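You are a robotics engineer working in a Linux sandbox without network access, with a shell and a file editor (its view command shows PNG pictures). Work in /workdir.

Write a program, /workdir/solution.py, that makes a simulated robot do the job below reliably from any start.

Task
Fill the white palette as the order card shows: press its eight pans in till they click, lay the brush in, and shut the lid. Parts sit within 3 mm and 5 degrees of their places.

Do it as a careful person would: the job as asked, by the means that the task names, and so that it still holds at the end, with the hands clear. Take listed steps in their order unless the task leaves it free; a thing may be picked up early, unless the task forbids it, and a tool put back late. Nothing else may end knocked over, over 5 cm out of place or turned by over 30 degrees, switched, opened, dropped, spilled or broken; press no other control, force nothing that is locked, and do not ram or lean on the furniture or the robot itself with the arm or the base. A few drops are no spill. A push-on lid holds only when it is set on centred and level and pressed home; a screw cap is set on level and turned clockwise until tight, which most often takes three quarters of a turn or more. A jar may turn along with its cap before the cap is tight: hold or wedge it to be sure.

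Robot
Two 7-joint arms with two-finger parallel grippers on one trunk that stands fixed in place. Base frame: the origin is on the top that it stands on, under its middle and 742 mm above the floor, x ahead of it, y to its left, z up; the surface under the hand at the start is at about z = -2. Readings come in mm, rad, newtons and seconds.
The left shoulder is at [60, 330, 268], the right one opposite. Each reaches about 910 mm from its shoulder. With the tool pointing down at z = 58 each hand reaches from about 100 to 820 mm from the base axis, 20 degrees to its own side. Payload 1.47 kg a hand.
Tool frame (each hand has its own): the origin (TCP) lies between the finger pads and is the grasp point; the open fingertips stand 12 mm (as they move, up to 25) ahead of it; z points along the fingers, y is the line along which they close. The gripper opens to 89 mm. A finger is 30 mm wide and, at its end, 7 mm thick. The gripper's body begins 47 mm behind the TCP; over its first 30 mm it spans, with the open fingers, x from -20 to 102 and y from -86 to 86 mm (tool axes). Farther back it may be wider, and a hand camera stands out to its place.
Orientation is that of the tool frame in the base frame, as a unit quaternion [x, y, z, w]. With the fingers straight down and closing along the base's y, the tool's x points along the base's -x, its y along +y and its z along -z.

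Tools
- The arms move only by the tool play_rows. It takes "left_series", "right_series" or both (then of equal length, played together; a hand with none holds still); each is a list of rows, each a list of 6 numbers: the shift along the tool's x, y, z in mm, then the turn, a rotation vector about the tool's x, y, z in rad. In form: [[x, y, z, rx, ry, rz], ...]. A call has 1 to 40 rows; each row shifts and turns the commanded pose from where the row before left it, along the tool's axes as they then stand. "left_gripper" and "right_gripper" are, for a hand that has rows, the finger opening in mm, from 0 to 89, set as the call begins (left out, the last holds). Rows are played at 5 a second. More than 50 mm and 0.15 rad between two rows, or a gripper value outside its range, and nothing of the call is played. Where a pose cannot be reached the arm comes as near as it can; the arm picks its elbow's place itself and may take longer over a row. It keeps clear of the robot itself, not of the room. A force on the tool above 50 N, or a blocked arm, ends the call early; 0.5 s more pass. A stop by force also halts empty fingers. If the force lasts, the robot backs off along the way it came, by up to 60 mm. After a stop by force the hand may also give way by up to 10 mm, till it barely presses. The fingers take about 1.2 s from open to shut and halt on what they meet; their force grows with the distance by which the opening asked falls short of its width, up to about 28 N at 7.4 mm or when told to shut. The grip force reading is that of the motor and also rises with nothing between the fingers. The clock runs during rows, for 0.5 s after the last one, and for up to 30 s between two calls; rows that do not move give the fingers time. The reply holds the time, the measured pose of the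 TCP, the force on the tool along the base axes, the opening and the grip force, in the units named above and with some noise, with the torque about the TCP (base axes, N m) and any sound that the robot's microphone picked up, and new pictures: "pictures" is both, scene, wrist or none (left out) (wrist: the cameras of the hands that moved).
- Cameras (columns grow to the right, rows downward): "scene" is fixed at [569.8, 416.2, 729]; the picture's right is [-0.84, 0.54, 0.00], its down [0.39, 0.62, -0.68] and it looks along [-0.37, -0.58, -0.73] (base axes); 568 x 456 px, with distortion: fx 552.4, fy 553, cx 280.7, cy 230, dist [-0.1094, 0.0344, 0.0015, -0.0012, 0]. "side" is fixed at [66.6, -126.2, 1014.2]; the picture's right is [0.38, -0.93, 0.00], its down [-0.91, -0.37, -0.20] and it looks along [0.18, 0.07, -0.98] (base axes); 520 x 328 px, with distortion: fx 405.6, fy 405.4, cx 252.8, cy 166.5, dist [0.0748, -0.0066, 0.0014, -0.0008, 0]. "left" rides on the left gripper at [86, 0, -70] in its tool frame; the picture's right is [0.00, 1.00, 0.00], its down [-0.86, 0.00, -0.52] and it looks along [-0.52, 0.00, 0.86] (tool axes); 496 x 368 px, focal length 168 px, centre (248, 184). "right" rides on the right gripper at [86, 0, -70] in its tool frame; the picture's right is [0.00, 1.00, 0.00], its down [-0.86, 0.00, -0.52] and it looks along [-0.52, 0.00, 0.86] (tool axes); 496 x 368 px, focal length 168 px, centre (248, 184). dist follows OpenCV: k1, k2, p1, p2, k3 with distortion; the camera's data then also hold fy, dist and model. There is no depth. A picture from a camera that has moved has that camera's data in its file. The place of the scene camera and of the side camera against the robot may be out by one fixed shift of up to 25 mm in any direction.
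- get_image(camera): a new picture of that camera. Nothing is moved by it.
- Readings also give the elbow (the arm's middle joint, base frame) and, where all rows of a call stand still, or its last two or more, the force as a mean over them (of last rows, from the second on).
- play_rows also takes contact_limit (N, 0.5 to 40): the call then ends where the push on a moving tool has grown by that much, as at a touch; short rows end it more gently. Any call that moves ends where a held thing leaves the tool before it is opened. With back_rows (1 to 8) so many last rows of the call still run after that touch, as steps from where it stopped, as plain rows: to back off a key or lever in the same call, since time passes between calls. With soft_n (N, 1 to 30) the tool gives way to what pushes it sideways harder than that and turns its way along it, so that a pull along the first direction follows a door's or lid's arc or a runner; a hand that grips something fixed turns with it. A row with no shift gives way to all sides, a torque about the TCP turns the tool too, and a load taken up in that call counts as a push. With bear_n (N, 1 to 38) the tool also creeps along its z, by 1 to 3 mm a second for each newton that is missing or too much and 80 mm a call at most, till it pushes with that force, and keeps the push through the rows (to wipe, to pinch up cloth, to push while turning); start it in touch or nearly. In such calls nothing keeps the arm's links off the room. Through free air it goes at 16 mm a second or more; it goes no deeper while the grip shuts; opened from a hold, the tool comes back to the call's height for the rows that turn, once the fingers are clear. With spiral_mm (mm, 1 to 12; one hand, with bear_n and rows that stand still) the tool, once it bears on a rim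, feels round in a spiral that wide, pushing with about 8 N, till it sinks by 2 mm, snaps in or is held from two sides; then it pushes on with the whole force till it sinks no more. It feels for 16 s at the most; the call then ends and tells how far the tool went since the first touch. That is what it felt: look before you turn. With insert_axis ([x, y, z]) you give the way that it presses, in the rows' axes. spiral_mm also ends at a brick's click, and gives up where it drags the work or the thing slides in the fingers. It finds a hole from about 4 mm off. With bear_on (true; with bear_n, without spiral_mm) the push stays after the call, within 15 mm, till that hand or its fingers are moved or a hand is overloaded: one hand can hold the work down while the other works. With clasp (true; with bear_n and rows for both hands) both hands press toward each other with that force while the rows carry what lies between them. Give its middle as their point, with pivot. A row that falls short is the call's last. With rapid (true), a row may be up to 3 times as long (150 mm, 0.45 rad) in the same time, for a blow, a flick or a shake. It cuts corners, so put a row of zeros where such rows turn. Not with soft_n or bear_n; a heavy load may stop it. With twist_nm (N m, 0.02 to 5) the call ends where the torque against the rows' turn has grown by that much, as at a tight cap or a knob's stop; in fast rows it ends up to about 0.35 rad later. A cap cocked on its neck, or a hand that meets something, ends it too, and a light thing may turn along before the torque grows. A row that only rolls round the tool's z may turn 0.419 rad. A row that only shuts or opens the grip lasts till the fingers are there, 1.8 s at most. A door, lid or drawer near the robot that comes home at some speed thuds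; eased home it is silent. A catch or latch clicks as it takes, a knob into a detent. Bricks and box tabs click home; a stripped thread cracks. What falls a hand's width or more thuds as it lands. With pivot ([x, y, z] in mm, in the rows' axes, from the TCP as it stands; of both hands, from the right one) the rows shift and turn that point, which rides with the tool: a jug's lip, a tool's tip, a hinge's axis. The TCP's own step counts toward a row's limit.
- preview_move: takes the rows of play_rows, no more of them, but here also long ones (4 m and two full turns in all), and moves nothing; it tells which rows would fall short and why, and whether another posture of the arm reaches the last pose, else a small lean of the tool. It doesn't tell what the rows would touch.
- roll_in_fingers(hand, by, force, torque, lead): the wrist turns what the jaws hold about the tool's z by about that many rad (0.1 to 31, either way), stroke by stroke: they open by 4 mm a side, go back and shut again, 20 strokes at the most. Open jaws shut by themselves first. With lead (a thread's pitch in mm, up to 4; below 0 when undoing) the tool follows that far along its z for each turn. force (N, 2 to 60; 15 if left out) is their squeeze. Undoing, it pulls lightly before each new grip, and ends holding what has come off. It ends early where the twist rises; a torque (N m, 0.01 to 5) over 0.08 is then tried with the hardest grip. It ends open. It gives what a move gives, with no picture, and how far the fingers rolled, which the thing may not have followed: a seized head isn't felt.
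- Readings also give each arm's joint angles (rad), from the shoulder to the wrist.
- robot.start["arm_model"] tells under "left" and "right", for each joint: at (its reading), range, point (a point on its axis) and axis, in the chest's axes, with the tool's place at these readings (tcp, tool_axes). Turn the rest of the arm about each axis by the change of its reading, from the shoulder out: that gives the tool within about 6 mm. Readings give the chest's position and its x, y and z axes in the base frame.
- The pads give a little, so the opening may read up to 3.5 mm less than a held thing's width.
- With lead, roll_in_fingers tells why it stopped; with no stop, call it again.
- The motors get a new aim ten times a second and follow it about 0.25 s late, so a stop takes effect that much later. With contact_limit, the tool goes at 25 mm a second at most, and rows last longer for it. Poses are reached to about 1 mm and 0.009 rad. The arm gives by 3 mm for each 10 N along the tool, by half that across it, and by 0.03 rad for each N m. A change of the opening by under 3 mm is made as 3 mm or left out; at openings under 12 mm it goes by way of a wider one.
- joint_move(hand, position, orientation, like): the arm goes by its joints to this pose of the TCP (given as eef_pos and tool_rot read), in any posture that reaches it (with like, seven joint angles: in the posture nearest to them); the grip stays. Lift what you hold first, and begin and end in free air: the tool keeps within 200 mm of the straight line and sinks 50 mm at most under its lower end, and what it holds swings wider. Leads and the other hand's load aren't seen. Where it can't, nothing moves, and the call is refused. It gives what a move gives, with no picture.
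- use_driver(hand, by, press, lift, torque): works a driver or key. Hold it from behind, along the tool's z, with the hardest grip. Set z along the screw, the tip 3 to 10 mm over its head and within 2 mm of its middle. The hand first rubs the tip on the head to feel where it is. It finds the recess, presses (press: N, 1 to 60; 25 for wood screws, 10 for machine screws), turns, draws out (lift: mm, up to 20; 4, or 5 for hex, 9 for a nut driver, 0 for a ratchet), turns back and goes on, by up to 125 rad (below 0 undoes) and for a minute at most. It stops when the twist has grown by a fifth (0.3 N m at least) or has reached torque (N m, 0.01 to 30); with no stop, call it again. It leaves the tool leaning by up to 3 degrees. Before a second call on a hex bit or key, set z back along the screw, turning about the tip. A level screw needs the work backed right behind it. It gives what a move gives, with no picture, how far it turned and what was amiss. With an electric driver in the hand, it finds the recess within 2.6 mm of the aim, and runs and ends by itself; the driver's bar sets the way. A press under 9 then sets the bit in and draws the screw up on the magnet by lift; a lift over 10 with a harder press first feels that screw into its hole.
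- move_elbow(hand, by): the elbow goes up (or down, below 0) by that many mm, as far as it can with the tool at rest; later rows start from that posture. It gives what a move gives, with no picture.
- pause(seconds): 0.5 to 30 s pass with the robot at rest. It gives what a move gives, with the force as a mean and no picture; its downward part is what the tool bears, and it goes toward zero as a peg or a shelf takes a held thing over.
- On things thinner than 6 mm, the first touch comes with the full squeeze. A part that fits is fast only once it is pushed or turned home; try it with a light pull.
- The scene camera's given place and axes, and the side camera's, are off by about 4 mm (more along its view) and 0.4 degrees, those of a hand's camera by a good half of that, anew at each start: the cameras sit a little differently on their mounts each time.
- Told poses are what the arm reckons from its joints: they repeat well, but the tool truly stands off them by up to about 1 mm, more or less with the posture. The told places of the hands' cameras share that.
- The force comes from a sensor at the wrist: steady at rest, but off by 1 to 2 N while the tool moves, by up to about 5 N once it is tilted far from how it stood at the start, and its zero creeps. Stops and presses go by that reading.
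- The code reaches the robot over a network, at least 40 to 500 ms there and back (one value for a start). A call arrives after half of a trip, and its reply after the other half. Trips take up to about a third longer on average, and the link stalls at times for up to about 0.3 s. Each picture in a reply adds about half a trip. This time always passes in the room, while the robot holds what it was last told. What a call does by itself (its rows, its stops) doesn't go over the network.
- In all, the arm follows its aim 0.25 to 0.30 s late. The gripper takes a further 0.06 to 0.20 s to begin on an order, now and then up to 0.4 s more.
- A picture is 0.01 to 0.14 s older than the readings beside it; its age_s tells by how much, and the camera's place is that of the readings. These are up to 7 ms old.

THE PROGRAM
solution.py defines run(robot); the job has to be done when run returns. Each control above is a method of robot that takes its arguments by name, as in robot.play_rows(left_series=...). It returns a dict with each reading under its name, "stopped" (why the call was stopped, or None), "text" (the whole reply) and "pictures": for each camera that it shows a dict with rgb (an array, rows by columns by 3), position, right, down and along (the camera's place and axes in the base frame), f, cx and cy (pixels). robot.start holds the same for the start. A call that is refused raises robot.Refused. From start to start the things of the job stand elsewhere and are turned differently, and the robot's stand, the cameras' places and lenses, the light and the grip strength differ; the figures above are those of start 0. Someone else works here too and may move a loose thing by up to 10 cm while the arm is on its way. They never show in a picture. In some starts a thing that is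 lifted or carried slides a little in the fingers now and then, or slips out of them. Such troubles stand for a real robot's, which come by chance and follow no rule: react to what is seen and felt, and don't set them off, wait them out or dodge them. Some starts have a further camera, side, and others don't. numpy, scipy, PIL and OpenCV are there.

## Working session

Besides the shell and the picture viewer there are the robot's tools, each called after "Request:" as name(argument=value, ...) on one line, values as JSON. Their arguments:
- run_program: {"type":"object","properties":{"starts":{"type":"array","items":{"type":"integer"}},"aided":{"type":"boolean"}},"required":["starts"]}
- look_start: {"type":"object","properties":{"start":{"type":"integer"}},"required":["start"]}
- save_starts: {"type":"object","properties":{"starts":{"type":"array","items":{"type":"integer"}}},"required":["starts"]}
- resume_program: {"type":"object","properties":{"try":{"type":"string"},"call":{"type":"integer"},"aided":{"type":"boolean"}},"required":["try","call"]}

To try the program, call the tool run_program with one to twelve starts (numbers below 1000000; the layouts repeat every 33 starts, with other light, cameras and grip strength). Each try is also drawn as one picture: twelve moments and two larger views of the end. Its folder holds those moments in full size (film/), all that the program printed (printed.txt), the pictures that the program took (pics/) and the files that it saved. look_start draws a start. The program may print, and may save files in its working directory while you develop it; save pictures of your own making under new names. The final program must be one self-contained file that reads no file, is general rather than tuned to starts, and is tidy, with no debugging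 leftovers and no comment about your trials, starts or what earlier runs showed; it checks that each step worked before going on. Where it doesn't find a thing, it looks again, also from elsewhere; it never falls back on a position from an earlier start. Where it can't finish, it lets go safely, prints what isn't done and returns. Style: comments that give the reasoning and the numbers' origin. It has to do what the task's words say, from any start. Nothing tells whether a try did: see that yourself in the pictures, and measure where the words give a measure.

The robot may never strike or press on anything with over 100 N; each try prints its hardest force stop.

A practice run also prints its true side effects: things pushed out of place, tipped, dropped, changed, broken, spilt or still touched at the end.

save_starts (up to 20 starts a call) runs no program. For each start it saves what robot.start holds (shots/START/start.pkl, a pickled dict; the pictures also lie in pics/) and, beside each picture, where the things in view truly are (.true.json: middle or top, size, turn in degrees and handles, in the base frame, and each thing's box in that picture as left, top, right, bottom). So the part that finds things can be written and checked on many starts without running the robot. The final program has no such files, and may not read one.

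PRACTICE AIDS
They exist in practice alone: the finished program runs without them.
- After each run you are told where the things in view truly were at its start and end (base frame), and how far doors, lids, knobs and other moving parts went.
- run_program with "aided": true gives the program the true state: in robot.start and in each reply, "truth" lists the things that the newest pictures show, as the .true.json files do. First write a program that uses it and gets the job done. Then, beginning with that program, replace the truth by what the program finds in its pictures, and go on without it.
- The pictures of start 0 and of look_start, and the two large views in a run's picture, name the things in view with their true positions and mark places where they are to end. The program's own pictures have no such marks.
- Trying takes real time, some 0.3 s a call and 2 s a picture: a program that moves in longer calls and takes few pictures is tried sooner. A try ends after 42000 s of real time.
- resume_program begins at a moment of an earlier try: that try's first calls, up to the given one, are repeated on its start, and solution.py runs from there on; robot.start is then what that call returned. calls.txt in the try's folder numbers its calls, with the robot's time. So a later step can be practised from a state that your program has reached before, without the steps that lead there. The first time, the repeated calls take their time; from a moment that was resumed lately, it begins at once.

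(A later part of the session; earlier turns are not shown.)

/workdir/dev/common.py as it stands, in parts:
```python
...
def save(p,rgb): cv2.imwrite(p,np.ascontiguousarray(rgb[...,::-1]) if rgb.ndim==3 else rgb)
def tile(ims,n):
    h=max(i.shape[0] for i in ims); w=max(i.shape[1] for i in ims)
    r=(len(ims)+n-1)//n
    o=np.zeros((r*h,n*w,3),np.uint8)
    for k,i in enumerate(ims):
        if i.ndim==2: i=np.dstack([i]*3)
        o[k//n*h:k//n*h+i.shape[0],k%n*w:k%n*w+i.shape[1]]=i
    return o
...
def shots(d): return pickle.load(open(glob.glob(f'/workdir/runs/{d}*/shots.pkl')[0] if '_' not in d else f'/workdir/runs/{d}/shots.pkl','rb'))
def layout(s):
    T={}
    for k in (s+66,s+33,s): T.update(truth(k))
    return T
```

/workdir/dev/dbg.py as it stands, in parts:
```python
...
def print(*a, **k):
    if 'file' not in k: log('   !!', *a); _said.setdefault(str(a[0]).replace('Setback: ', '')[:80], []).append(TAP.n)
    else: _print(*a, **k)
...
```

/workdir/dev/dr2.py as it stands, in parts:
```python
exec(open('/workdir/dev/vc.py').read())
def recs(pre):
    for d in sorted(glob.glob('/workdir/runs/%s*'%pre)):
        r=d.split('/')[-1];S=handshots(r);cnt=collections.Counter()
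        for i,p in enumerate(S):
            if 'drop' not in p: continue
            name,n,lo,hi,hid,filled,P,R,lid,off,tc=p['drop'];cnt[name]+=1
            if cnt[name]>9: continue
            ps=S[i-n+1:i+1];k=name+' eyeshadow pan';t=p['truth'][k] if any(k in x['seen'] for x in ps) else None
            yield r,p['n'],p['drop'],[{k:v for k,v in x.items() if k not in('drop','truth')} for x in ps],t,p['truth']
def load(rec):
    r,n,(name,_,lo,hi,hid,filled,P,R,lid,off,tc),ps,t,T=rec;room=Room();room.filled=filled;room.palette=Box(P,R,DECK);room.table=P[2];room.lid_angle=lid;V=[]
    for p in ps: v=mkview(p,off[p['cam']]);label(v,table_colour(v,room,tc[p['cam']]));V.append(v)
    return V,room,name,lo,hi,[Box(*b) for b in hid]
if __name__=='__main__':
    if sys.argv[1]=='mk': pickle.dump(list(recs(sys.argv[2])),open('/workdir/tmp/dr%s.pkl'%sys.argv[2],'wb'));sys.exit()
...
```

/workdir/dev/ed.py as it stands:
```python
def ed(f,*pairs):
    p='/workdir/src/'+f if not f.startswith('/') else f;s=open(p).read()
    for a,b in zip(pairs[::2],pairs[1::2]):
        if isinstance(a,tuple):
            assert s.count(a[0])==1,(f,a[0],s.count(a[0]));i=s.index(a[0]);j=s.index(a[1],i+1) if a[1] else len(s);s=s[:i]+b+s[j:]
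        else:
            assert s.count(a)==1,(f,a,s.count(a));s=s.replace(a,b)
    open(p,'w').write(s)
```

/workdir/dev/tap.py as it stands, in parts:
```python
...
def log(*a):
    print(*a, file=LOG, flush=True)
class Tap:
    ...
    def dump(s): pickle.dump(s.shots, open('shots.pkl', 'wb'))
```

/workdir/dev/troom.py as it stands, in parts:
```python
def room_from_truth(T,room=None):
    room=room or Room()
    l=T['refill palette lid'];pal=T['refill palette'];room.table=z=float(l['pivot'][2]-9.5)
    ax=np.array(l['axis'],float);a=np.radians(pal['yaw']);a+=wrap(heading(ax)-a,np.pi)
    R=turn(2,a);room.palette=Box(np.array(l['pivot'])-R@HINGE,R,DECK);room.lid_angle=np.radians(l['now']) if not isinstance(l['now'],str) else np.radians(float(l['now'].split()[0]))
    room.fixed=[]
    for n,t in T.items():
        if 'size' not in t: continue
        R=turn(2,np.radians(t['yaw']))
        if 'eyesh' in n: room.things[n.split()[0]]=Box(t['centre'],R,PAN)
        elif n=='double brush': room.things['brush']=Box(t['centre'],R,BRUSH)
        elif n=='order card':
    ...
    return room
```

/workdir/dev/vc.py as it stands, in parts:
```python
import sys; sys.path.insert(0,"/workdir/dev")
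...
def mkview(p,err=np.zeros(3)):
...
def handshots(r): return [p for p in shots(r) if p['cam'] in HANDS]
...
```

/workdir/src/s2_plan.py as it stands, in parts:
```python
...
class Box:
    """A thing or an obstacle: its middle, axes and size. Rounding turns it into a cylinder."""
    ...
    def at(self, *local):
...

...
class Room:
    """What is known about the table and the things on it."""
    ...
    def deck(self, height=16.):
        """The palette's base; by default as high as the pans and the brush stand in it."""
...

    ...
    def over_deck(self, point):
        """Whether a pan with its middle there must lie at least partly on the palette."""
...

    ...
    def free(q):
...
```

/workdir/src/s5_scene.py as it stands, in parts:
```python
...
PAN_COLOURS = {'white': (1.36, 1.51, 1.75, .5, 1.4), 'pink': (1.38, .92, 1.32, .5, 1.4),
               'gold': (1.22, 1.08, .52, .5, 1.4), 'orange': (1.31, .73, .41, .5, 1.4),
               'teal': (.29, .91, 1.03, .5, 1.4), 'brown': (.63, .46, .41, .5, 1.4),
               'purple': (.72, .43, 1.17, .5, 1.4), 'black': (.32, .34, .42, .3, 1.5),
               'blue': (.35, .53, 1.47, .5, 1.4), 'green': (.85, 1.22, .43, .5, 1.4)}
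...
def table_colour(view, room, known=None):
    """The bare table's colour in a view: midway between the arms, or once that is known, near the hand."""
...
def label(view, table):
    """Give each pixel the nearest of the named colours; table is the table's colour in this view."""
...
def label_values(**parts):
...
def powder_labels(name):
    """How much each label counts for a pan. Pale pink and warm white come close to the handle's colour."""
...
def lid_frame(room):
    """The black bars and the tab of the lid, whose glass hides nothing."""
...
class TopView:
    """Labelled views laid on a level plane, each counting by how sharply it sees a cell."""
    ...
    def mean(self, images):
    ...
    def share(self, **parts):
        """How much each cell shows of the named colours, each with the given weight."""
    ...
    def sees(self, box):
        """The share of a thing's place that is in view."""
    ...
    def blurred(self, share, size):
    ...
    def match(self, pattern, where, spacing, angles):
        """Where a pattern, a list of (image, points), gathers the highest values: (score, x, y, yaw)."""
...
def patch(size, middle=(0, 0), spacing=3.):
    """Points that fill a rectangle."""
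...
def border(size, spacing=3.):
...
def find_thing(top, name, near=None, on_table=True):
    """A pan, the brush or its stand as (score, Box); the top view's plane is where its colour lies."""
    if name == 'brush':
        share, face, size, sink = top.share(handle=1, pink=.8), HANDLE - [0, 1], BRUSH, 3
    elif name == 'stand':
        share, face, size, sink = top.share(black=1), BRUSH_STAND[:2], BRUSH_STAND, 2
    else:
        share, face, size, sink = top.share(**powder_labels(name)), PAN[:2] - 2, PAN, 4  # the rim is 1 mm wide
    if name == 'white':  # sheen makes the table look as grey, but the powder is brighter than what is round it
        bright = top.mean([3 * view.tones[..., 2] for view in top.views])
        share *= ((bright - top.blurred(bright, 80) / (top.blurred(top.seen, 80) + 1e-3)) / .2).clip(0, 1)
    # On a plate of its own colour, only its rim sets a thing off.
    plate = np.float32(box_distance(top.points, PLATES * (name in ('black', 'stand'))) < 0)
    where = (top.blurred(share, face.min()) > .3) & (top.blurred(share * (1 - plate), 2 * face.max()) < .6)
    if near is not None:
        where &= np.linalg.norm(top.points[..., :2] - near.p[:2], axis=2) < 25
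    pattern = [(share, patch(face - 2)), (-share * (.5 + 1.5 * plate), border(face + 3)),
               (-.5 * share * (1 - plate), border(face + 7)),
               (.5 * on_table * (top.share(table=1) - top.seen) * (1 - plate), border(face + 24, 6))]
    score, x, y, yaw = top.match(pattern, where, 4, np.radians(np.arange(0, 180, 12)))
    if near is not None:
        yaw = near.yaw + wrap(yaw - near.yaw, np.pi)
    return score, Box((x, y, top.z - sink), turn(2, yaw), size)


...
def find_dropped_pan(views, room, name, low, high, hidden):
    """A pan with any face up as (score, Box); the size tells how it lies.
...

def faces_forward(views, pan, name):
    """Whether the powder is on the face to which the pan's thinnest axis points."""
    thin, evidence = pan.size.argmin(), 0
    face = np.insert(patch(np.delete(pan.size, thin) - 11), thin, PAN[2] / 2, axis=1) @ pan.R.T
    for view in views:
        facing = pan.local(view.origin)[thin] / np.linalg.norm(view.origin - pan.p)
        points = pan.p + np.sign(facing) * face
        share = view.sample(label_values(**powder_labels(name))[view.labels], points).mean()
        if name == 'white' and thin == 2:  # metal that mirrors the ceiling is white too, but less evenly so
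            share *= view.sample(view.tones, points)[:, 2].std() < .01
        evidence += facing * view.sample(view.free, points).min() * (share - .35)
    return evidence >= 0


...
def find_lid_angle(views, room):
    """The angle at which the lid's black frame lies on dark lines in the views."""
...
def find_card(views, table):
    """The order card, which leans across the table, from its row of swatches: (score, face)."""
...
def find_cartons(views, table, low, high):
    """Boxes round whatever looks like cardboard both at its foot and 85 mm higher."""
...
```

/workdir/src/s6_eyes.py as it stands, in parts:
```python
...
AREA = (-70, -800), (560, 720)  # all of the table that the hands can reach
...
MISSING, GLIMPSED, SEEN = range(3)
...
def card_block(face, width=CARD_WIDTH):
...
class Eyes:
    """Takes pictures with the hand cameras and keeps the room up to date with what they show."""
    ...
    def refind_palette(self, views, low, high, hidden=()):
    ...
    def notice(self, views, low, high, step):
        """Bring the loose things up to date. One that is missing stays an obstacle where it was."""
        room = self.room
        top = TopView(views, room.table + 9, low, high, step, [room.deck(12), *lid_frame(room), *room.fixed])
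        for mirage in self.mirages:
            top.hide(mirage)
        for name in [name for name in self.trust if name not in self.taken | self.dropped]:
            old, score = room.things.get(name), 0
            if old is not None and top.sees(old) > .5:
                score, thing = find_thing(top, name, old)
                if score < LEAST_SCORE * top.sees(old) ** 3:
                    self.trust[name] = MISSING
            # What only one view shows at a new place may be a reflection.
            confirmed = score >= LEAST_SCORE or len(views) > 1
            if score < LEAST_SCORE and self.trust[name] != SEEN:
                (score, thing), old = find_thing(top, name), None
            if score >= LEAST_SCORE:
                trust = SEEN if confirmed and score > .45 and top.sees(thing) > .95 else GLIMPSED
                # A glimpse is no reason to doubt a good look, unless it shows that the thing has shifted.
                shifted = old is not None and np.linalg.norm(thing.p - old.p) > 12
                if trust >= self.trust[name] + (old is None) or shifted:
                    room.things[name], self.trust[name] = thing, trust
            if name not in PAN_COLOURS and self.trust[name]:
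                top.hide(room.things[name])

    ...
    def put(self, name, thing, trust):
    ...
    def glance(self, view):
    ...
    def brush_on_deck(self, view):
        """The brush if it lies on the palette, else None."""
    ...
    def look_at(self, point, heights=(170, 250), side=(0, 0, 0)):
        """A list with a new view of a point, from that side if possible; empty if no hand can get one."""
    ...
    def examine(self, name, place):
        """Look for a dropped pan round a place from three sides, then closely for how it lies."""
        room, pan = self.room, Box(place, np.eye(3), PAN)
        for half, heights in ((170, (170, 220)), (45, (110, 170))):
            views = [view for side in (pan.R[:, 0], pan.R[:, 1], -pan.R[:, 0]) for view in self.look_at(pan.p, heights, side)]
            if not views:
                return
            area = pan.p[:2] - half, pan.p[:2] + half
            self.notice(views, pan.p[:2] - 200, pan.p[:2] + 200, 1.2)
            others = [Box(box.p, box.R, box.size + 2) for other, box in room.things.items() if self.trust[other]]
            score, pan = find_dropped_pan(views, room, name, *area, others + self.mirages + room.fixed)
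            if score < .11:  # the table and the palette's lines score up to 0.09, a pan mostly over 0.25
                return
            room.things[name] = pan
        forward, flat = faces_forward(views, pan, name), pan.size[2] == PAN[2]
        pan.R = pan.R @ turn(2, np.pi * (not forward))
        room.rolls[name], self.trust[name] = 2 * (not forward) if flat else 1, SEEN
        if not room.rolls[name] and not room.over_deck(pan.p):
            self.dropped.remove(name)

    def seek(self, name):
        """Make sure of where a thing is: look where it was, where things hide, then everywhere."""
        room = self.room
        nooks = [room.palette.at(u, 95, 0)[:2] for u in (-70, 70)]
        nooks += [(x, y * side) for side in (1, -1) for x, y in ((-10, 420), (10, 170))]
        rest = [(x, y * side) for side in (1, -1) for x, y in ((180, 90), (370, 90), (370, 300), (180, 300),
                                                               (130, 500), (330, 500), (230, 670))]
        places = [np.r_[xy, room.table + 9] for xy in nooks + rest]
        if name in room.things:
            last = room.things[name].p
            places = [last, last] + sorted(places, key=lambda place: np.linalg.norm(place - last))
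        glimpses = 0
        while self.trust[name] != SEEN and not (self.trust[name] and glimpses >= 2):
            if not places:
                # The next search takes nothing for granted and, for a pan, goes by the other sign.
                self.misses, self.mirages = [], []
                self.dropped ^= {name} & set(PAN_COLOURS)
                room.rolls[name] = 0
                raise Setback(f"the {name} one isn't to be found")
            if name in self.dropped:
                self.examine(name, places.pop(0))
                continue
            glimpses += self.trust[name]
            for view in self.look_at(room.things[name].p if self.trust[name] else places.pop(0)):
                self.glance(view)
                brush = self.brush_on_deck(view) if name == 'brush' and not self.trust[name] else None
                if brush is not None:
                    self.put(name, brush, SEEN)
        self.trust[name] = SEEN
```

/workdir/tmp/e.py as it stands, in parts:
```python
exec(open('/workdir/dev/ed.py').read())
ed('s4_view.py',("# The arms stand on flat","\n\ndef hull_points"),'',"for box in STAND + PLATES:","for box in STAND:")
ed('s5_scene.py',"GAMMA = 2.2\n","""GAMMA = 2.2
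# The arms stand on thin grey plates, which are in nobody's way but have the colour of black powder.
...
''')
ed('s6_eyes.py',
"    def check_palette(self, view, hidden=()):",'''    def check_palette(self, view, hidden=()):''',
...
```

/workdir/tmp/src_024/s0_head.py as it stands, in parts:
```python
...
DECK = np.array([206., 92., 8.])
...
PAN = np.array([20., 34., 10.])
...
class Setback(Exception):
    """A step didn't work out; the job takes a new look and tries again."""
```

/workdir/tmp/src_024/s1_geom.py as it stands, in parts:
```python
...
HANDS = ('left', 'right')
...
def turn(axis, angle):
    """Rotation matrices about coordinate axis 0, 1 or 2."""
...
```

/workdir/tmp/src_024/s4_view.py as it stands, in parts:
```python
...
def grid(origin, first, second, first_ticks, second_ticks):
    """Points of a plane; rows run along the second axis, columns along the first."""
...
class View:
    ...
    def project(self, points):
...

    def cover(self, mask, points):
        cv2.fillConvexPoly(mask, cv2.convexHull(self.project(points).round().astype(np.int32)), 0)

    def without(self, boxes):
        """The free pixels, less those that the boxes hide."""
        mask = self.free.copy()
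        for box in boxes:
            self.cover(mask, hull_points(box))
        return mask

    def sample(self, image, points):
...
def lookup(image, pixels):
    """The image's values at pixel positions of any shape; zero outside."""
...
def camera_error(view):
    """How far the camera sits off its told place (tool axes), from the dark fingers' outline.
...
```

View /workdir/tmp/a.png

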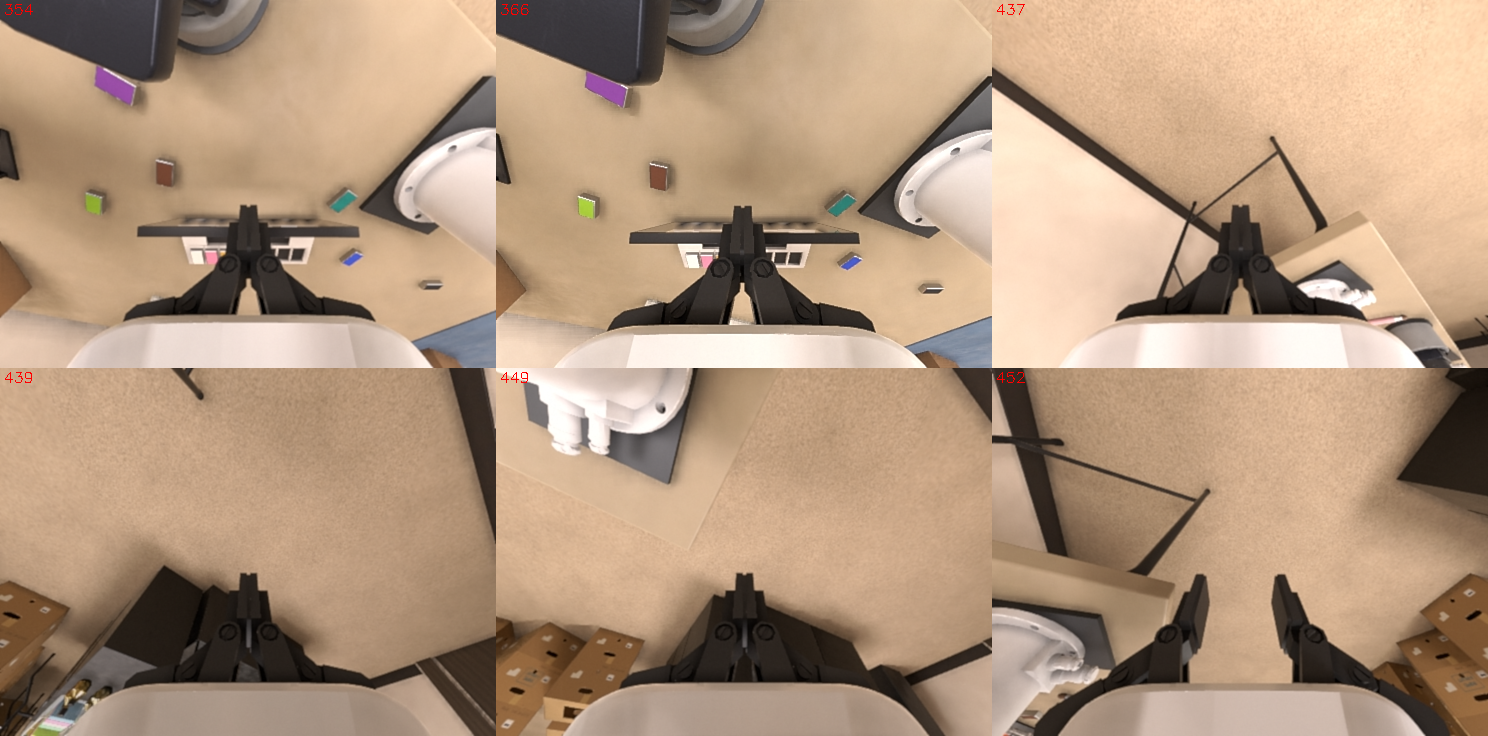

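```bash
cd /workdir && ls dev; ls runs | tr '\n' ' '; cat dev/common.py dev/build.py; cat > dev/sv.py <<'E'
exec(open('/workdir/dev/vc.py').read())
class FakeEyes(Eyes):
    def __init__(s): Eyes.__init__(s,None,None,Room())
def replay(r):
    S=[p for p in handshots(r) if p['tag'].endswith('tour')][:8];e=FakeEyes();room=e.room;V=[]
    for h in HANDS:
        P=[p for p in S if p['cam']==h];vs=[mkview(p) for p in P]
        errors,shares=map(np.array,zip(*map(camera_error,vs)));e.offset[h]=np.median(errors[shares>=.8*shares.max()],0)
        e.table_colour[h]=table_colour(min(vs,key=lambda v:np.hypot(*v.p[:2])),room)
        for p in P: v=mkview(p,e.offset[h]);label(v,table_colour(v,room,e.table_colour[h]));V.append(v)
    assert e.refind_palette(V,*AREA);room.lid_angle=find_lid_angle(V,room)
    s,face=find_card([v for v in V if v.R[0,2]>.3],room.table);room.fixed=[card_block(face)]+find_cartons(V,room.table,(250,-900),(720,900))
    return e,V,S,face
if __name__=='__main__':
    e,V,S,face=replay(sys.argv[1]);room=e.room;name=sys.argv[2]
    top=TopView(V,room.table+9,*AREA,1.5,[room.deck(12),*lid_frame(room),*room.fixed])
    t=S[-1]['truth'][name+' eyeshadow pan'];b=Box(t['centre'],turn(2,np.radians(t['yaw'])),PAN)
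    for near in (None,b): s,x=find_thing(top,name,near);print(s,x.p,top.sees(x))
    im=np.dstack([top.mean([v.rgb[...,k] for v in V]) for k in range(3)]).astype(np.uint8);sh=(top.share(**{name:1})*255).astype(np.uint8)
    save('/workdir/tmp/a.png',np.concatenate([im,np.dstack([sh]*3)],1).transpose(1,0,2)[::-1,::-1].copy())
E
python dev/sv.py 027_start17 brown
```

```text
build.py
common.py
dbg.py
dr2.py
dr2.sh
drops.py
ed.py
ev.sh
feas.py
feas.sh
ins.py
legs.py
lg.sh
maps.py
mk.sh
moves.py
ov.py
pal.py
refs.py
show.py
slips.py
sv.py
t_survey.py
tap.py
troom.py
vc.py
wells.py
x_base.py
x_base2.py
x_drop.py
x_guard.py
x_ref2.py
x_survey.py
x_tilt.py
x_tumble.py
x_tumble2.py
xbase.py
xkin.py
003_start0 004_start0 005_start0 006_start0 007_start0 008_start0 009_start119 009_start99 010_start101 010_start104 010_start108 010_start110 010_start115 010_start127 010_start131 010_start152 011_start0 012_start0 013_start35 013_start38 013_start49 013_start53 013_start55 013_start61 014_start35 015_start38 015_start40 015_start49 015_start53 015_start55 015_start61 016_start53 017_start53 018_start53 022_start55 023_start15 023_start25 023_start26 023_start3 023_start8 024_start18 024_start20 024_start5 024_start7 025_start17 025_start32 025_start9 026_start9 027_start17 027_start2 027_start32 027_start9 import json,glob,pickle,numpy as np,cv2
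def truth(s):
    T={}
    for f in glob.glob(f'/workdir/shots/{s}/pics/*.true.json'):
        for t in json.load(open(f))['things']: T[t['name']]=t
    return T
def start(s): return pickle.load(open(f'/workdir/shots/{s}/start.pkl','rb'))
def save(p,rgb): cv2.imwrite(p,np.ascontiguousarray(rgb[...,::-1]) if rgb.ndim==3 else rgb)
def tile(ims,n):
    h=max(i.shape[0] for i in ims); w=max(i.shape[1] for i in ims)
    r=(len(ims)+n-1)//n
    o=np.zeros((r*h,n*w,3),np.uint8)
    for k,i in enumerate(ims):
        if i.ndim==2: i=np.dstack([i]*3)
        o[k//n*h:k//n*h+i.shape[0],k%n*w:k%n*w+i.shape[1]]=i
    return o
def proj(p,X):
    d=np.asarray(X,float)-p['position']; z=d@p['along']; x=d@p['right']/z; y=d@p['down']/z
    if 'dist' in p:
        k1,k2,p1,p2,k3=p['dist']; r=x*x+y*y; g=1+k1*r+k2*r*r
        x,y=x*g+2*p1*x*y+p2*(r+2*x*x),y*g+p1*(r+2*y*y)+2*p2*x*y
    return np.stack([p['f']*x+p['cx'],p.get('fy',p['f'])*y+p['cy']],-1)-.5
def rectify(p,o,u,v,ur,vr,k=4,grid=10):
    U,V=np.meshgrid(np.arange(ur[0],ur[1],1/k),np.arange(vr[1],vr[0],-1/k))
    px=proj(p,np.array(o)+U[...,None]*np.array(u)+V[...,None]*np.array(v)).astype(np.float32)
    im=cv2.remap(p['rgb'],px[...,0],px[...,1],cv2.INTER_CUBIC)
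    if grid:
        ov=im.copy()
        for a in range(int(np.ceil(ur[0]/grid))*grid,int(ur[1]),grid):
            x=int((a-ur[0])*k); cv2.line(ov,(x,0),(x,im.shape[0]),(0,255,255),1); cv2.putText(im,str(a),(x+1,10),0,.33,(255,0,0),1);cv2.putText(ov,str(a),(x+1,10),0,.33,(255,0,0),1)
        for a in range(int(np.ceil(vr[0]/grid))*grid,int(vr[1]),grid):
            y=int((vr[1]-a)*k); cv2.line(ov,(0,y),(im.shape[1],y),(0,255,255),1); cv2.putText(im,str(a),(0,y-1),0,.33,(255,0,0),1);cv2.putText(ov,str(a),(0,y-1),0,.33,(255,0,0),1)
        im=cv2.addWeighted(im,.7,ov,.3,0)
    return im
def fixcam(s,c='scene'):
    from scipy.optimize import least_squares
    p=start(s)['pictures'][c]
    T=[t for t in json.load(open(f'/workdir/shots/{s}/pics/000_{c}.true.json'))['things'] if 'eyesh' in t['name'] and 'box' in t]
    P=np.array([t['centre'] for t in T]);B=np.array([t['box'] for t in T]);B=(B[:,:2]+B[:,2:])/2-.5
    p['position']=p['position']-least_squares(lambda e:np.r_[(proj(p,P+e)-B).ravel(),e/30],[0,0,0],loss='soft_l1').x
    return p
def boxedges(b):
    import itertools
    C=np.array(list(itertools.product((-.5,.5),repeat=3)))
    return [(b.at(*C[i]*b.size),b.at(*C[j]*b.size)) for i in range(8) for j in range(i) if abs(C[i]-C[j]).sum()==1]
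def shots(d): return pickle.load(open(glob.glob(f'/workdir/runs/{d}*/shots.pkl')[0] if '_' not in d else f'/workdir/runs/{d}/shots.pkl','rb'))
def layout(s):
    T={}
    for k in (s+66,s+33,s): T.update(truth(k))
    return T
import glob
def source(parts=None):
    fs=sorted(glob.glob('/workdir/src/s[0-9]*.py'))
    if parts is not None: fs=[f for f in fs if f.split('/')[-1][1] in parts]
    return ''.join(open(f).read() for f in fs)
def load(g,parts=None):
    for f in sorted(glob.glob('/workdir/src/s[0-9]*.py')):
        if parts is None or f.split('/')[-1][1] in parts: exec(compile(open(f).read(),f,'exec'),g)
0.70123893 [ -65.02 -718.02   -0.69] 0.6452731
0.5785133 [183.71   1.56  -0.69] 1.0
```

View /workdir/tmp/a.png

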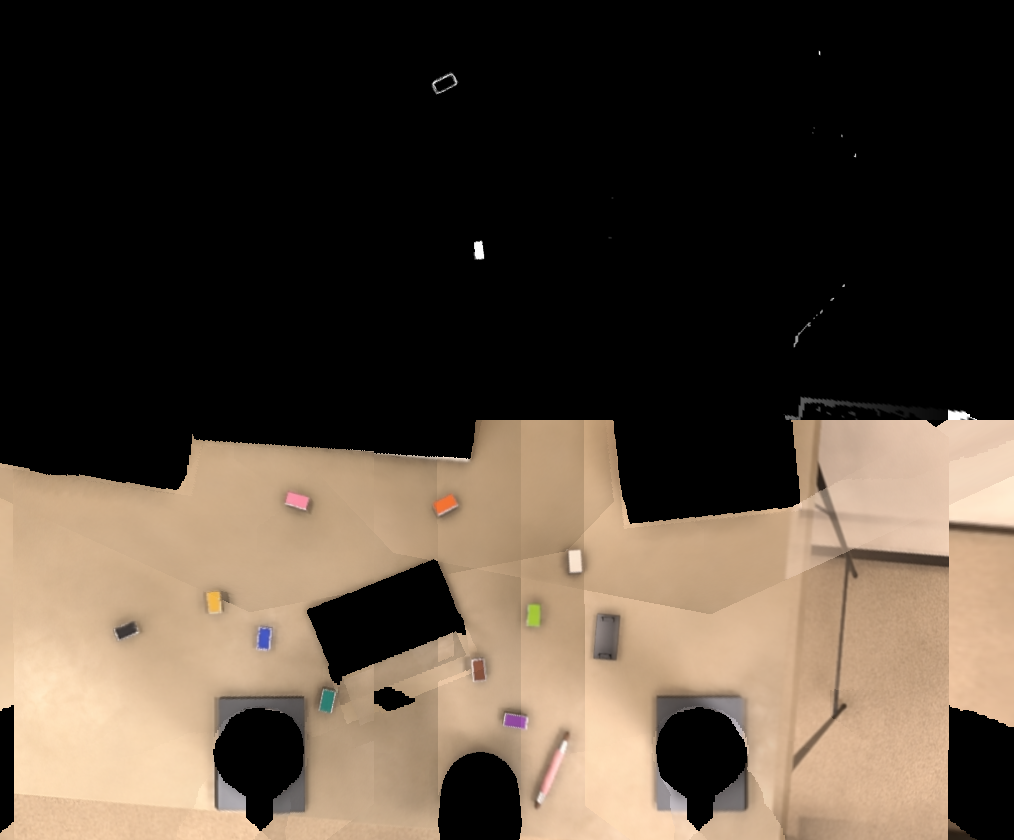

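```bash
cd /workdir && cat > dev/lids.py <<'E'
exec(open('/workdir/dev/vc.py').read())
def recs():
    out=[]
    for d in sorted(glob.glob('/workdir/runs/0[12]*')+glob.glob('/workdir/runs/03*')):
        r=d.split('/')[-1]
        if r<'013' or not os.path.exists(d+'/shots.pkl'): continue
        S=handshots(r);off={}
        for h in HANDS:
            P=[p for p in S if p['cam']==h and p['tag'].endswith('tour')][:4]
            if not P: break
            errors,shares=map(np.array,zip(*[camera_error(mkview(p)) for p in P]));off[h]=np.median(errors[shares>=.8*shares.max()],0)
        else:
            for p in S:
                if p['tag'].endswith('check_lid') and 'pal' in p and 'refill palette lid' in p['seen']:
                    q={k:v for k,v in p.items() if k!='truth'};out.append((r,q,off[p['cam']],p['truth']['refill palette lid']['now']))
    return out
if __name__=='__main__':
    if not os.path.exists('/workdir/tmp/lids.pkl'): pickle.dump(recs(),open('/workdir/tmp/lids.pkl','wb'))
    ims=[];o=[]
    for r,p,off,true in pickle.load(open('/workdir/tmp/lids.pkl','rb')):
        room=Room();room.palette=Box(*p['pal'][:2],DECK);room.table=room.palette.p[2];room.lid_angle=p['pal'][3];v=mkview(p,off)
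        a=np.degrees(find_lid_angle([v],room));o.append('%.0f:%+.0f'%(true,a-true))
        if abs(a-true)>6: print(r,p['n'],true,a);ims.append((v.rgb*(.4+.6*v.free[...,None])).astype(np.uint8))
    print(*o)
    if ims: save('/workdir/tmp/a.png',tile(ims[:6],3))
E
python dev/lids.py
```

```text
024_start20 360 100.5 91.0
027_start17 354 128.3 0.0
027_start17 366 128.3 0.0
027_start2 864 129.5 136.0
135:+1 135:+1 6:+2 127:+1 100:-0 100:-10 130:+1 130:+0 130:-1 7:+1 134:+2 134:+0 100:-0 100:+2 129:+1 129:+1 6:-5 129:-1 100:-1 101:+2 129:+3 129:-1 6:+2 134:+2 134:+2 99:-0 99:-0 46:+0 46:-1 128:-0 128:-128 128:-128 128:+1 45:-1 45:-0 128:-2 128:+0 100:+0 101:+2 129:+2 129:+1 6:-2 128:+1 99:-0 100:+1 130:+0 130:+6 130:+0 6:-0 135:+1 135:+1 7:-3 133:+3 133:+3 6:-0
```

View /workdir/tmp/a.png

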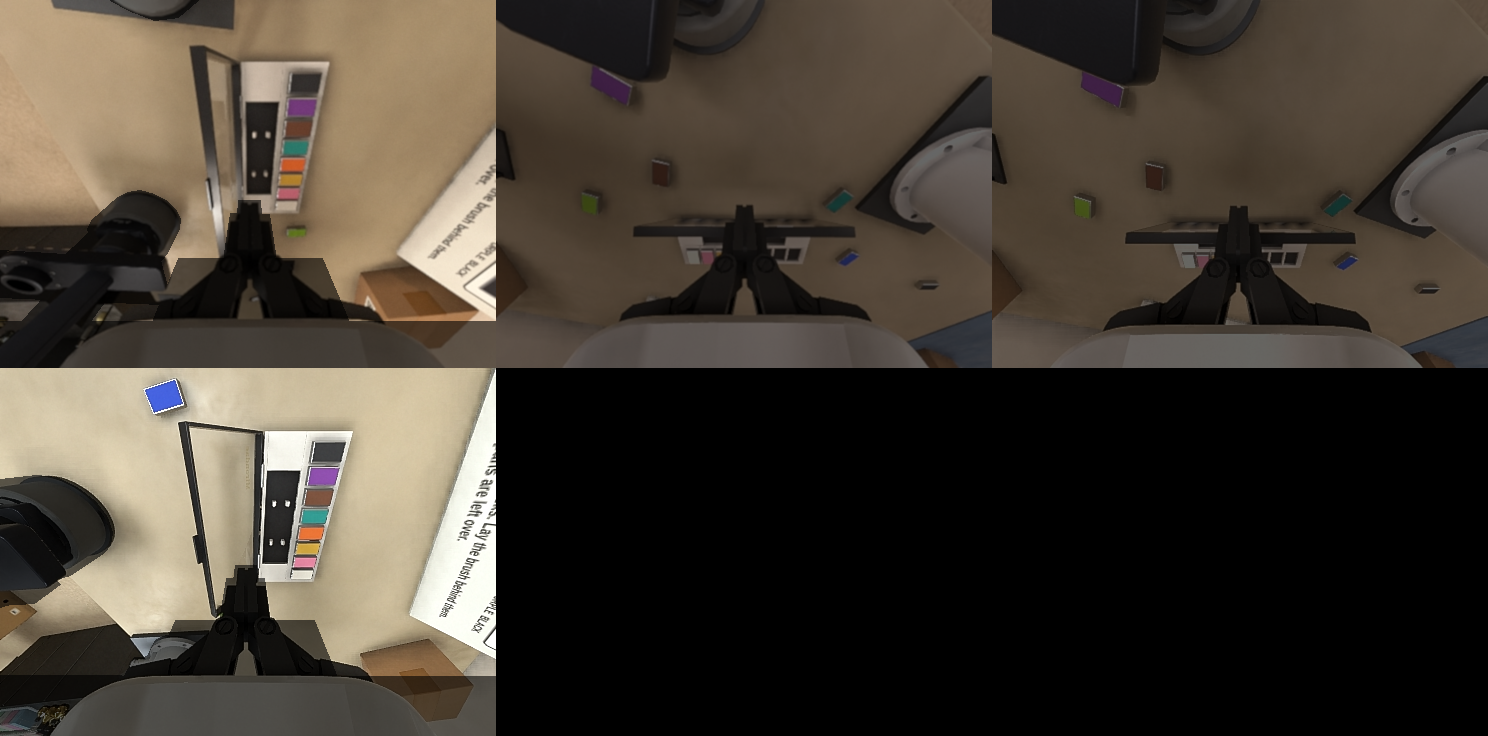

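```bash
cd /workdir && python - <<'E'
exec(open('/workdir/dev/ed.py').read())
ed('s4_view.py',"""    def cover(self, mask, points):
        cv2.fillConvexPoly(mask, cv2.convexHull(self.project(points).round().astype(np.int32)), 0)
""",'''    def cover(self, mask, points):
        """Blank out the convex body with these corners, cut off just ahead of the lens."""
        depth = (points - self.origin) @ self.axes[:, 2:] - 3
        ahead = depth[:, 0] > 0
        if ahead.any():
            near, far = depth[ahead, None], -depth[~ahead]
            cuts = (far * points[ahead, None] + near * points[~ahead]) / (near + far)
            pixels = self.project(np.r_[points[ahead], cuts.reshape(-1, 3)])
            cv2.fillConvexPoly(mask, cv2.convexHull(pixels.round().astype(np.int32)), 0)
''')
E
python dev/lids.py
python - <<'E'
exec(open('/workdir/dev/vc.py').read())
P=[];C=[]
for s in range(33):
    T=layout(s);c=T['order card'];R=turn(2,np.radians(c['yaw']))
    for k,t in T.items():
        if 'eyesh' in k or 'brush' == k[-5:] or k=='brush stand': P.append([*t['centre'][:2],*((np.array(t['centre'])-c['centre'])@R)[:2]])
        elif 'centre' in t and not any(w in k for w in('palette','card','carton')): C.append((k,s,np.round(t['centre']).tolist()))
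P=np.array(P);print(P.min(0),P.max(0));print(P[P[:,0]<30].round());print([c for c in C if abs(c[2][1])<850])
E
```

```text
024_start20 360 100.5 91.0
027_start2 864 129.5 136.0
135:+1 135:+1 6:+2 127:+1 100:-0 100:-10 130:+1 130:+0 130:-1 7:+1 134:+2 134:+0 100:-0 100:+2 129:+1 129:+1 6:-5 129:-1 100:-1 101:+2 129:+3 129:-1 6:+2 134:+2 134:+2 99:-0 99:-0 46:+0 46:-1 128:-0 128:-1 128:-0 128:+1 45:-1 45:-0 128:-2 128:+0 100:+0 101:+2 129:+2 129:+1 6:-2 128:+1 99:-0 100:+1 130:+0 130:+6 130:+0 6:-0 135:+1 135:+1 7:-3 133:+3 133:+3 6:-0
[ -21.   -673.   -460.64 -582.36] [ 463.    571.    576.77 -137.88]
[[  22.  217.  -99. -534.]
 [ -21.  391. -257. -582.]]
[]
```

```bash
cd /workdir && cat > dev/wm.py <<'E'
exec(open('/workdir/dev/vc.py').read())
out=[]
for d in sorted(glob.glob('/workdir/runs/02[3457]*')):
    r=d.split('/')[-1];S=handshots(r);off={};tc={};room=Room()
    for h in HANDS:
        P=[p for p in S if p['cam']==h and p['tag'].endswith('tour')][:4];vs=[mkview(p) for p in P]
        errors,shares=map(np.array,zip(*map(camera_error,vs)));off[h]=np.median(errors[shares>=.8*shares.max()],0)
        tc[h]=table_colour(min(vs,key=lambda v:np.hypot(*v.p[:2])),room)
    cnt=collections.Counter()
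    for p in S:
        v=None
        for k in p['seen']:
            t=p['truth'][k]
            if 'eyesh' not in k or t['centre'][2]>6: continue
            kind='white' if k.startswith('white') and t['tilt']==0 else 'metal' if t['tilt']==180 else None
            dist=np.linalg.norm(np.array(t['centre'])-p['position']);key=(k,kind,tuple(np.round(np.array(t['centre'])/30)))
            if not kind or dist>330 or cnt[key]>9: continue
            if v is None: v=mkview(p,off[p['cam']]);label(v,table_colour(v,room,tc[p['cam']]))
            b=Box(t['centre'],turn(2,np.radians(t['yaw'])),PAN)
            g=grid(b.at(0,0,5),b.R[:,0],b.R[:,1],np.arange(-16,16.1,.5),np.arange(-22,22.1,.5))
            if v.sample(v.free,g).min()<1: continue
            cnt[key]+=1;out.append((r,p['n'],kind,key,dist,v.sample(v.rgb,g),v.sample(v.tones,g),v.sample(label_values(**powder_labels('white'))[v.labels],g)))
pickle.dump(out,open('/workdir/tmp/wm.pkl','wb'))
E
time python dev/wm.py; python - <<'E'
exec(open('/workdir/dev/vc.py').read())
D=pickle.load(open('/workdir/tmp/wm.pkl','rb'));ims=[]
for kind in('white','metal'):
    X=[d for d in D if d[2]==kind];f=np.array([[d[6][21:68,23:42,2].std(),d[7][21:68,23:42].mean(),d[6][21:68,23:42,2].mean(),d[4]] for d in X])
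    print(kind,len(X));print(np.percentile(f,[2,10,30,50,70,90,98],axis=0).T.round(4).tolist())
    ims+=[X[i][5].astype(np.uint8) for i in np.linspace(0,len(X)-1,60).astype(int)]
save('/workdir/tmp/a.png',tile(ims,20))
E
```

```text
white 300
[[0.0007, 0.0012, 0.0021, 0.0033, 0.0048, 0.0092, 0.0265], [0.1042, 0.9814, 1.0, 1.0, 1.0, 1.0, 1.0], [0.0458, 0.0965, 0.1363, 0.1542, 0.1672, 0.1957, 0.2254], [131.1854, 138.4507, 157.5645, 202.5014, 225.7958, 286.5324, 326.0784]]
metal 196
[[0.0006, 0.0013, 0.0032, 0.0049, 0.009, 0.0175, 0.0273], [0.0, 0.9633, 1.0, 1.0, 1.0, 1.0, 1.0], [-0.0341, 0.0072, 0.0438, 0.0679, 0.1075, 0.1768, 0.2106], [115.6834, 136.2372, 158.5598, 197.0132, 218.3311, 242.9949, 319.2821]]
real	0m38.175s
user	0m29.332s
sys	0m8.468s
```

View /workdir/tmp/a.png

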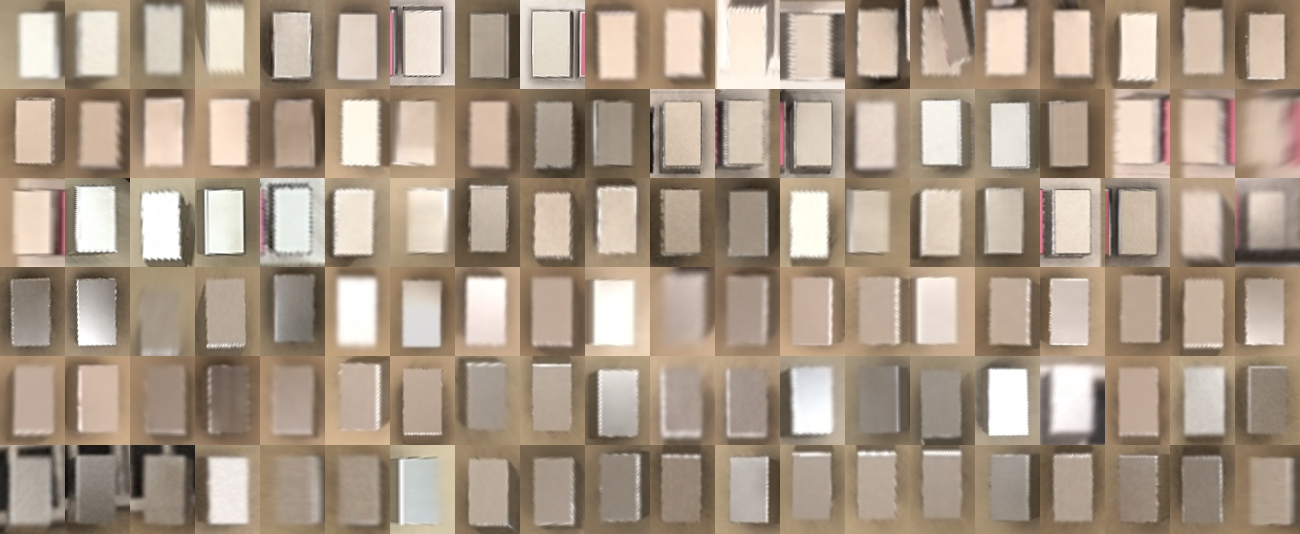

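```bash
cd /workdir && sed -i 's/np.arange(-16,16.1,.5),np.arange(-22,22.1,.5)/np.arange(-26,26.1,.5),np.arange(-33,33.1,.5)/; s/if v.sample(v.free,g).min()<1: continue/if v.sample(v.free,g).min()<1 or np.linalg.norm(b.p-p["truth"]["refill palette"]["centre"])<110: continue/' dev/wm.py && python dev/wm.py; python - <<'E'
exec(open('/workdir/dev/vc.py').read())
D=pickle.load(open('/workdir/tmp/wm.pkl','rb'))
G=collections.defaultdict(list)
for r,n,kind,key,dist,rgb,t,sh in D:
    if dist>260: continue
    at=lambda P:lookup(t,((P+[26,33])*2)[None])[0]
    f=at(patch(PAN[:2]-11));c=np.median(f,0)-np.median(at(border(PAN[:2]+26)),0)
    G[kind,r,key].append((3*c[2],f[:,2].std()))
for k in sorted(G):
    if len(G[k])>1: print(k[0],k[1][1:3]+k[1][8:],' '.join('%.0f%s'%(100*c,'*'*int(s>.01)) for c,s in G[k]))
E
```

```text
metal 23t15 13* 11* 6* 29* 22 14 10
metal 23t25 19* 10* 3 18* 20
metal 23t26 35* 23*
metal 25t17 26 4 7 12 11 42 30
metal 25t17 16* 12* 33* 12 12* 37 40 27
metal 25t17 19* 25* 8 15 7 33* 22
metal 25t17 32* 14 24 13 31 29 15 24 10 23
metal 25t17 50 16 26 29 23* -4*
metal 25t17 25 3 16 23
metal 25t17 17 25* 29 26 30* 20 -0 15 25 28
metal 25t17 36 17 14 31* 18 16 18 37 5* 14
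metal 25t32 41 3 10 14 43 32* 30 5 33 5*
metal 25t9 14 -3 16 25* -2
metal 25t9 37* 7* 4
metal 25t9 16* -3 5 58 42 -6*
metal 27t17 15 14 17 20*
metal 27t2 23 -6* 8 -8 16 38
metal 27t2 1* 13 17 17 45*
metal 27t2 27 13 21 43 13 14
metal 27t32 57 8 40 56 33 28
metal 27t32 12* 8* 29 22* 12* 27 -6 6 11
metal 27t32 37 3* 15 8 17 39 16 8 -9 46
metal 27t32 45 14* 7 40 36* 10 22* 3 7 -5
metal 27t32 51 7 27 16* 37 8 -15*
white 23t25 43 40 44 37
white 23t26 34 31 22*
white 24t7 -5 40
white 25t17 34 42 39* 43 33*
white 25t17 40 44 44 43 45 40
white 25t17 43 44 41 44 45 39 42 45 41 44
white 25t17 39 47 47 43 45
white 25t17 41 40 41 42 42 41 51 36 33*
white 25t17 38 44 42 39 39 38*
white 25t17 42 44 47* 40
white 25t17 39 42 42 35 33 22* 30* 35* 40* 40*
white 25t17 35 35 40 39 43 34
white 25t17 40 46 39 37 37 38 43 43 39 45
white 25t32 33 38 43 43 47
white 25t9 29 37 39 46 43* 39
white 25t9 42 46 43 47 41 33 45
white 27t2 34 33 39 34 40 45
white 27t32 37 41 37
white 27t32 34 44 43* 42 37
white 27t32 34 43 33 32 47 34 38 44 38* 45
white 27t32 34 46 54 39 56* 39
white 27t32 36 35 45 36
white 27t32 36 43 31* 46 48
white 27t32 42 36 44 45 43* 40
white 27t9 39 30 33
```

```bash
cd /workdir && python - <<'E'
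exec(open('/workdir/dev/ed.py').read())
ed('s5_scene.py',
"""def faces_forward(views, pan, name):
    \"\"\"Whether the powder is on the face to which the pan's thinnest axis points.\"\"\"
    thin, evidence = pan.size.argmin(), 0
""",'''def shows_white(views, pan):
    """Whether a grey pan that lies flat on the table shows white powder rather than its bare bottom.

    From every side the powder is 1.35 to 1.7 times as bright as the table round it, whereas the
    metal mirrors now a lamp and now a dark corner.
    """
    face, ring = [pan.at(0, 0, PAN[2] / 2) + points @ pan.R[:, :2].T for points in (patch(PAN - 11), border(PAN + 26))]
    evidence = 0
    for view in views:
        gain = 3 * np.subtract(*(np.median(view.sample(view.tones, points)[:, 2]) for points in (face, ring)))
        evidence += view.sample(view.free, ring).min() * np.clip(1.15 - 10 * abs(gain - np.log(1.5)), -1, .6)
    return evidence > 0


def faces_forward(views, pan, name):
    """Whether the powder is on the face to which the pan's thinnest axis points."""
    thin, evidence = pan.size.argmin(), 0
    if name == 'white' and thin == 2:
        return shows_white(views, pan)
''',
"""        if name == 'white' and thin == 2:  # metal that mirrors the ceiling is white too, but less evenly so
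            share *= view.sample(view.tones, points)[:, 2].std() < .01
""","",
"""    score, x, y, yaw = top.match(pattern, where, 4, np.radians(np.arange(0, 180, 12)))
    if near is not None:
""","""    # The corner of something large passes for a thing that is half hidden, so what is in plain view goes first.
    for cells in (where & (top.blurred(top.seen, face.max() + 20) > .9), where):
        score, x, y, yaw = top.match(pattern, cells, 4, np.radians(np.arange(0, 180, 12)))
        if score > .45 and near is None:
            break
    if near is not None:
""")
ed('s6_eyes.py',
"""        room = self.room
        top = TopView(views, room.table + 9, low, high, step, [room.deck(12), *lid_frame(room), *room.fixed])
""","""        room, (low, high) = self.room, np.clip([low, high], *AREA)
        top = TopView(views, room.table + 9, low, high + step, step, [room.deck(12), *lid_frame(room), *room.fixed])
""",
"""                (score, thing), old = find_thing(top, name), None
""","""                (score, thing), old = find_thing(top, name), None
                score *= name != 'white' or not self.dropped or shows_white(views, thing)
""",
("        room, pan = self.room, Box(place","        forward, flat ="),"""        room, pan, all_views = self.room, Box(place, np.eye(3), PAN), []
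        for half, heights in ((170, (170, 220)), (45, (110, 170))):
            sides = pan.R[:, 0], pan.R[:, 1], -pan.R[:, 0]
            views = [view for side in sides for view in self.look_at(pan.p, heights, side)]
            if not views:
                return
            all_views += views
            area = pan.p[:2] - half, pan.p[:2] + half
            self.notice(views, pan.p[:2] - 200, pan.p[:2] + 200, 1.2)
            others = [Box(box.p, box.R, box.size + 2) for other, box in room.things.items() if self.trust[other]]
            score, pan = find_dropped_pan(views, room, name, *area, others + self.mirages + room.fixed)
            # The table and the palette's lines score up to 0.09, a pan mostly over 0.25.
            if score < .11 or (pan.p[:2].clip(*AREA) != pan.p[:2]).any():
                return
""",
("        forward, flat =","    def seek(self, name)"),"""        flat = pan.size[2] == PAN[2]
        if flat and 'white' not in self.taken and not faces_forward(views, pan, name) and shows_white(all_views, pan):
            name = 'white'
        forward = faces_forward(all_views if flat else views, pan, name)
        room.things[name] = Box(pan.p, pan.R @ turn(2, np.pi * (not forward)), pan.size)
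        room.rolls[name], self.trust[name] = 2 * (not forward) if flat else 1, SEEN
        if not room.rolls[name] and not room.over_deck(pan.p):
            self.dropped.discard(name)

    def peer(self, name, place):
        \"\"\"Look for a thing round a place. A glimpse of it counts if a second look bears it out.\"\"\"
        room = self.room
        for second in (False, True):
            for view in self.look_at(place):
                self.glance(view)
                brush = self.brush_on_deck(view) if name == 'brush' and not self.trust[name] else None
                if brush is not None:
                    self.put(name, brush, SEEN)
            if self.trust[name] != GLIMPSED:
                return
            if second:
                self.trust[name] = SEEN if np.linalg.norm(room.things[name].p - place) < 15 else MISSING
            place = room.things[name].p

""",
("        glimpses = 0\n","        self.trust[name] = SEEN\n"),"@@",
"@@        self.trust[name] = SEEN\n","""        while self.trust[name] != SEEN and places:
            (self.examine if name in self.dropped else self.peer)(name, places.pop(0))
        if self.trust[name] != SEEN:
            # The next search takes nothing for granted and, for a pan, goes by the other sign.
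            self.misses, self.mirages = [], []
            self.dropped ^= {name} & set(PAN_COLOURS)
            room.rolls[name] = 0
            raise Setback(f"the {name} one isn't to be found")
""")
E
cat dev/ed.py; sed -n '/def examine/,$p' src/s6_eyes.py
```

```text
def ed(f,*pairs):
    p='/workdir/src/'+f if not f.startswith('/') else f;s=open(p).read()
    for a,b in zip(pairs[::2],pairs[1::2]):
        if isinstance(a,tuple):
            assert s.count(a[0])==1,(f,a[0],s.count(a[0]));i=s.index(a[0]);j=s.index(a[1],i+1) if a[1] else len(s);s=s[:i]+b+s[j:]
        else:
            assert s.count(a)==1,(f,a,s.count(a));s=s.replace(a,b)
    open(p,'w').write(s)
    def examine(self, name, place):
        """Look for a dropped pan round a place from three sides, then closely for how it lies."""
        room, pan, all_views = self.room, Box(place, np.eye(3), PAN), []
        for half, heights in ((170, (170, 220)), (45, (110, 170))):
            sides = pan.R[:, 0], pan.R[:, 1], -pan.R[:, 0]
            views = [view for side in sides for view in self.look_at(pan.p, heights, side)]
            if not views:
                return
            all_views += views
            area = pan.p[:2] - half, pan.p[:2] + half
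            self.notice(views, pan.p[:2] - 200, pan.p[:2] + 200, 1.2)
            others = [Box(box.p, box.R, box.size + 2) for other, box in room.things.items() if self.trust[other]]
            score, pan = find_dropped_pan(views, room, name, *area, others + self.mirages + room.fixed)
            # The table and the palette's lines score up to 0.09, a pan mostly over 0.25.
            if score < .11 or (pan.p[:2].clip(*AREA) != pan.p[:2]).any():
                return
        flat = pan.size[2] == PAN[2]
        if flat and 'white' not in self.taken and not faces_forward(views, pan, name) and shows_white(all_views, pan):
            name = 'white'
        forward = faces_forward(all_views if flat else views, pan, name)
        room.things[name] = Box(pan.p, pan.R @ turn(2, np.pi * (not forward)), pan.size)
        room.rolls[name], self.trust[name] = 2 * (not forward) if flat else 1, SEEN
        if not room.rolls[name] and not room.over_deck(pan.p):
            self.dropped.discard(name)

    def peer(self, name, place):
        """Look for a thing round a place. A glimpse of it counts if a second look bears it out."""
        room = self.room
        for second in (False, True):
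            for view in self.look_at(place):
                self.glance(view)
                brush = self.brush_on_deck(view) if name == 'brush' and not self.trust[name] else None
                if brush is not None:
                    self.put(name, brush, SEEN)
            if self.trust[name] != GLIMPSED:
                return
            if second:
                self.trust[name] = SEEN if np.linalg.norm(room.things[name].p - place) < 15 else MISSING
            place = room.things[name].p

    def seek(self, name):
        """Make sure of where a thing is: look where it was, where things hide, then everywhere."""
        room = self.room
        nooks = [room.palette.at(u, 95, 0)[:2] for u in (-70, 70)]
        nooks += [(x, y * side) for side in (1, -1) for x, y in ((-10, 420), (10, 170))]
        rest = [(x, y * side) for side in (1, -1) for x, y in ((180, 90), (370, 90), (370, 300), (180, 300),
                                                               (130, 500), (330, 500), (230, 670))]
        places = [np.r_[xy, room.table + 9] for xy in nooks + rest]
        if name in room.things:
            last = room.things[name].p
            places = [last, last] + sorted(places, key=lambda place: np.linalg.norm(place - last))
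        while self.trust[name] != SEEN and places:
            (self.examine if name in self.dropped else self.peer)(name, places.pop(0))
        if self.trust[name] != SEEN:
            # The next search takes nothing for granted and, for a pan, goes by the other sign.
            self.misses, self.mirages = [], []
            self.dropped ^= {name} & set(PAN_COLOURS)
            room.rolls[name] = 0
            raise Setback(f"the {name} one isn't to be found")
```

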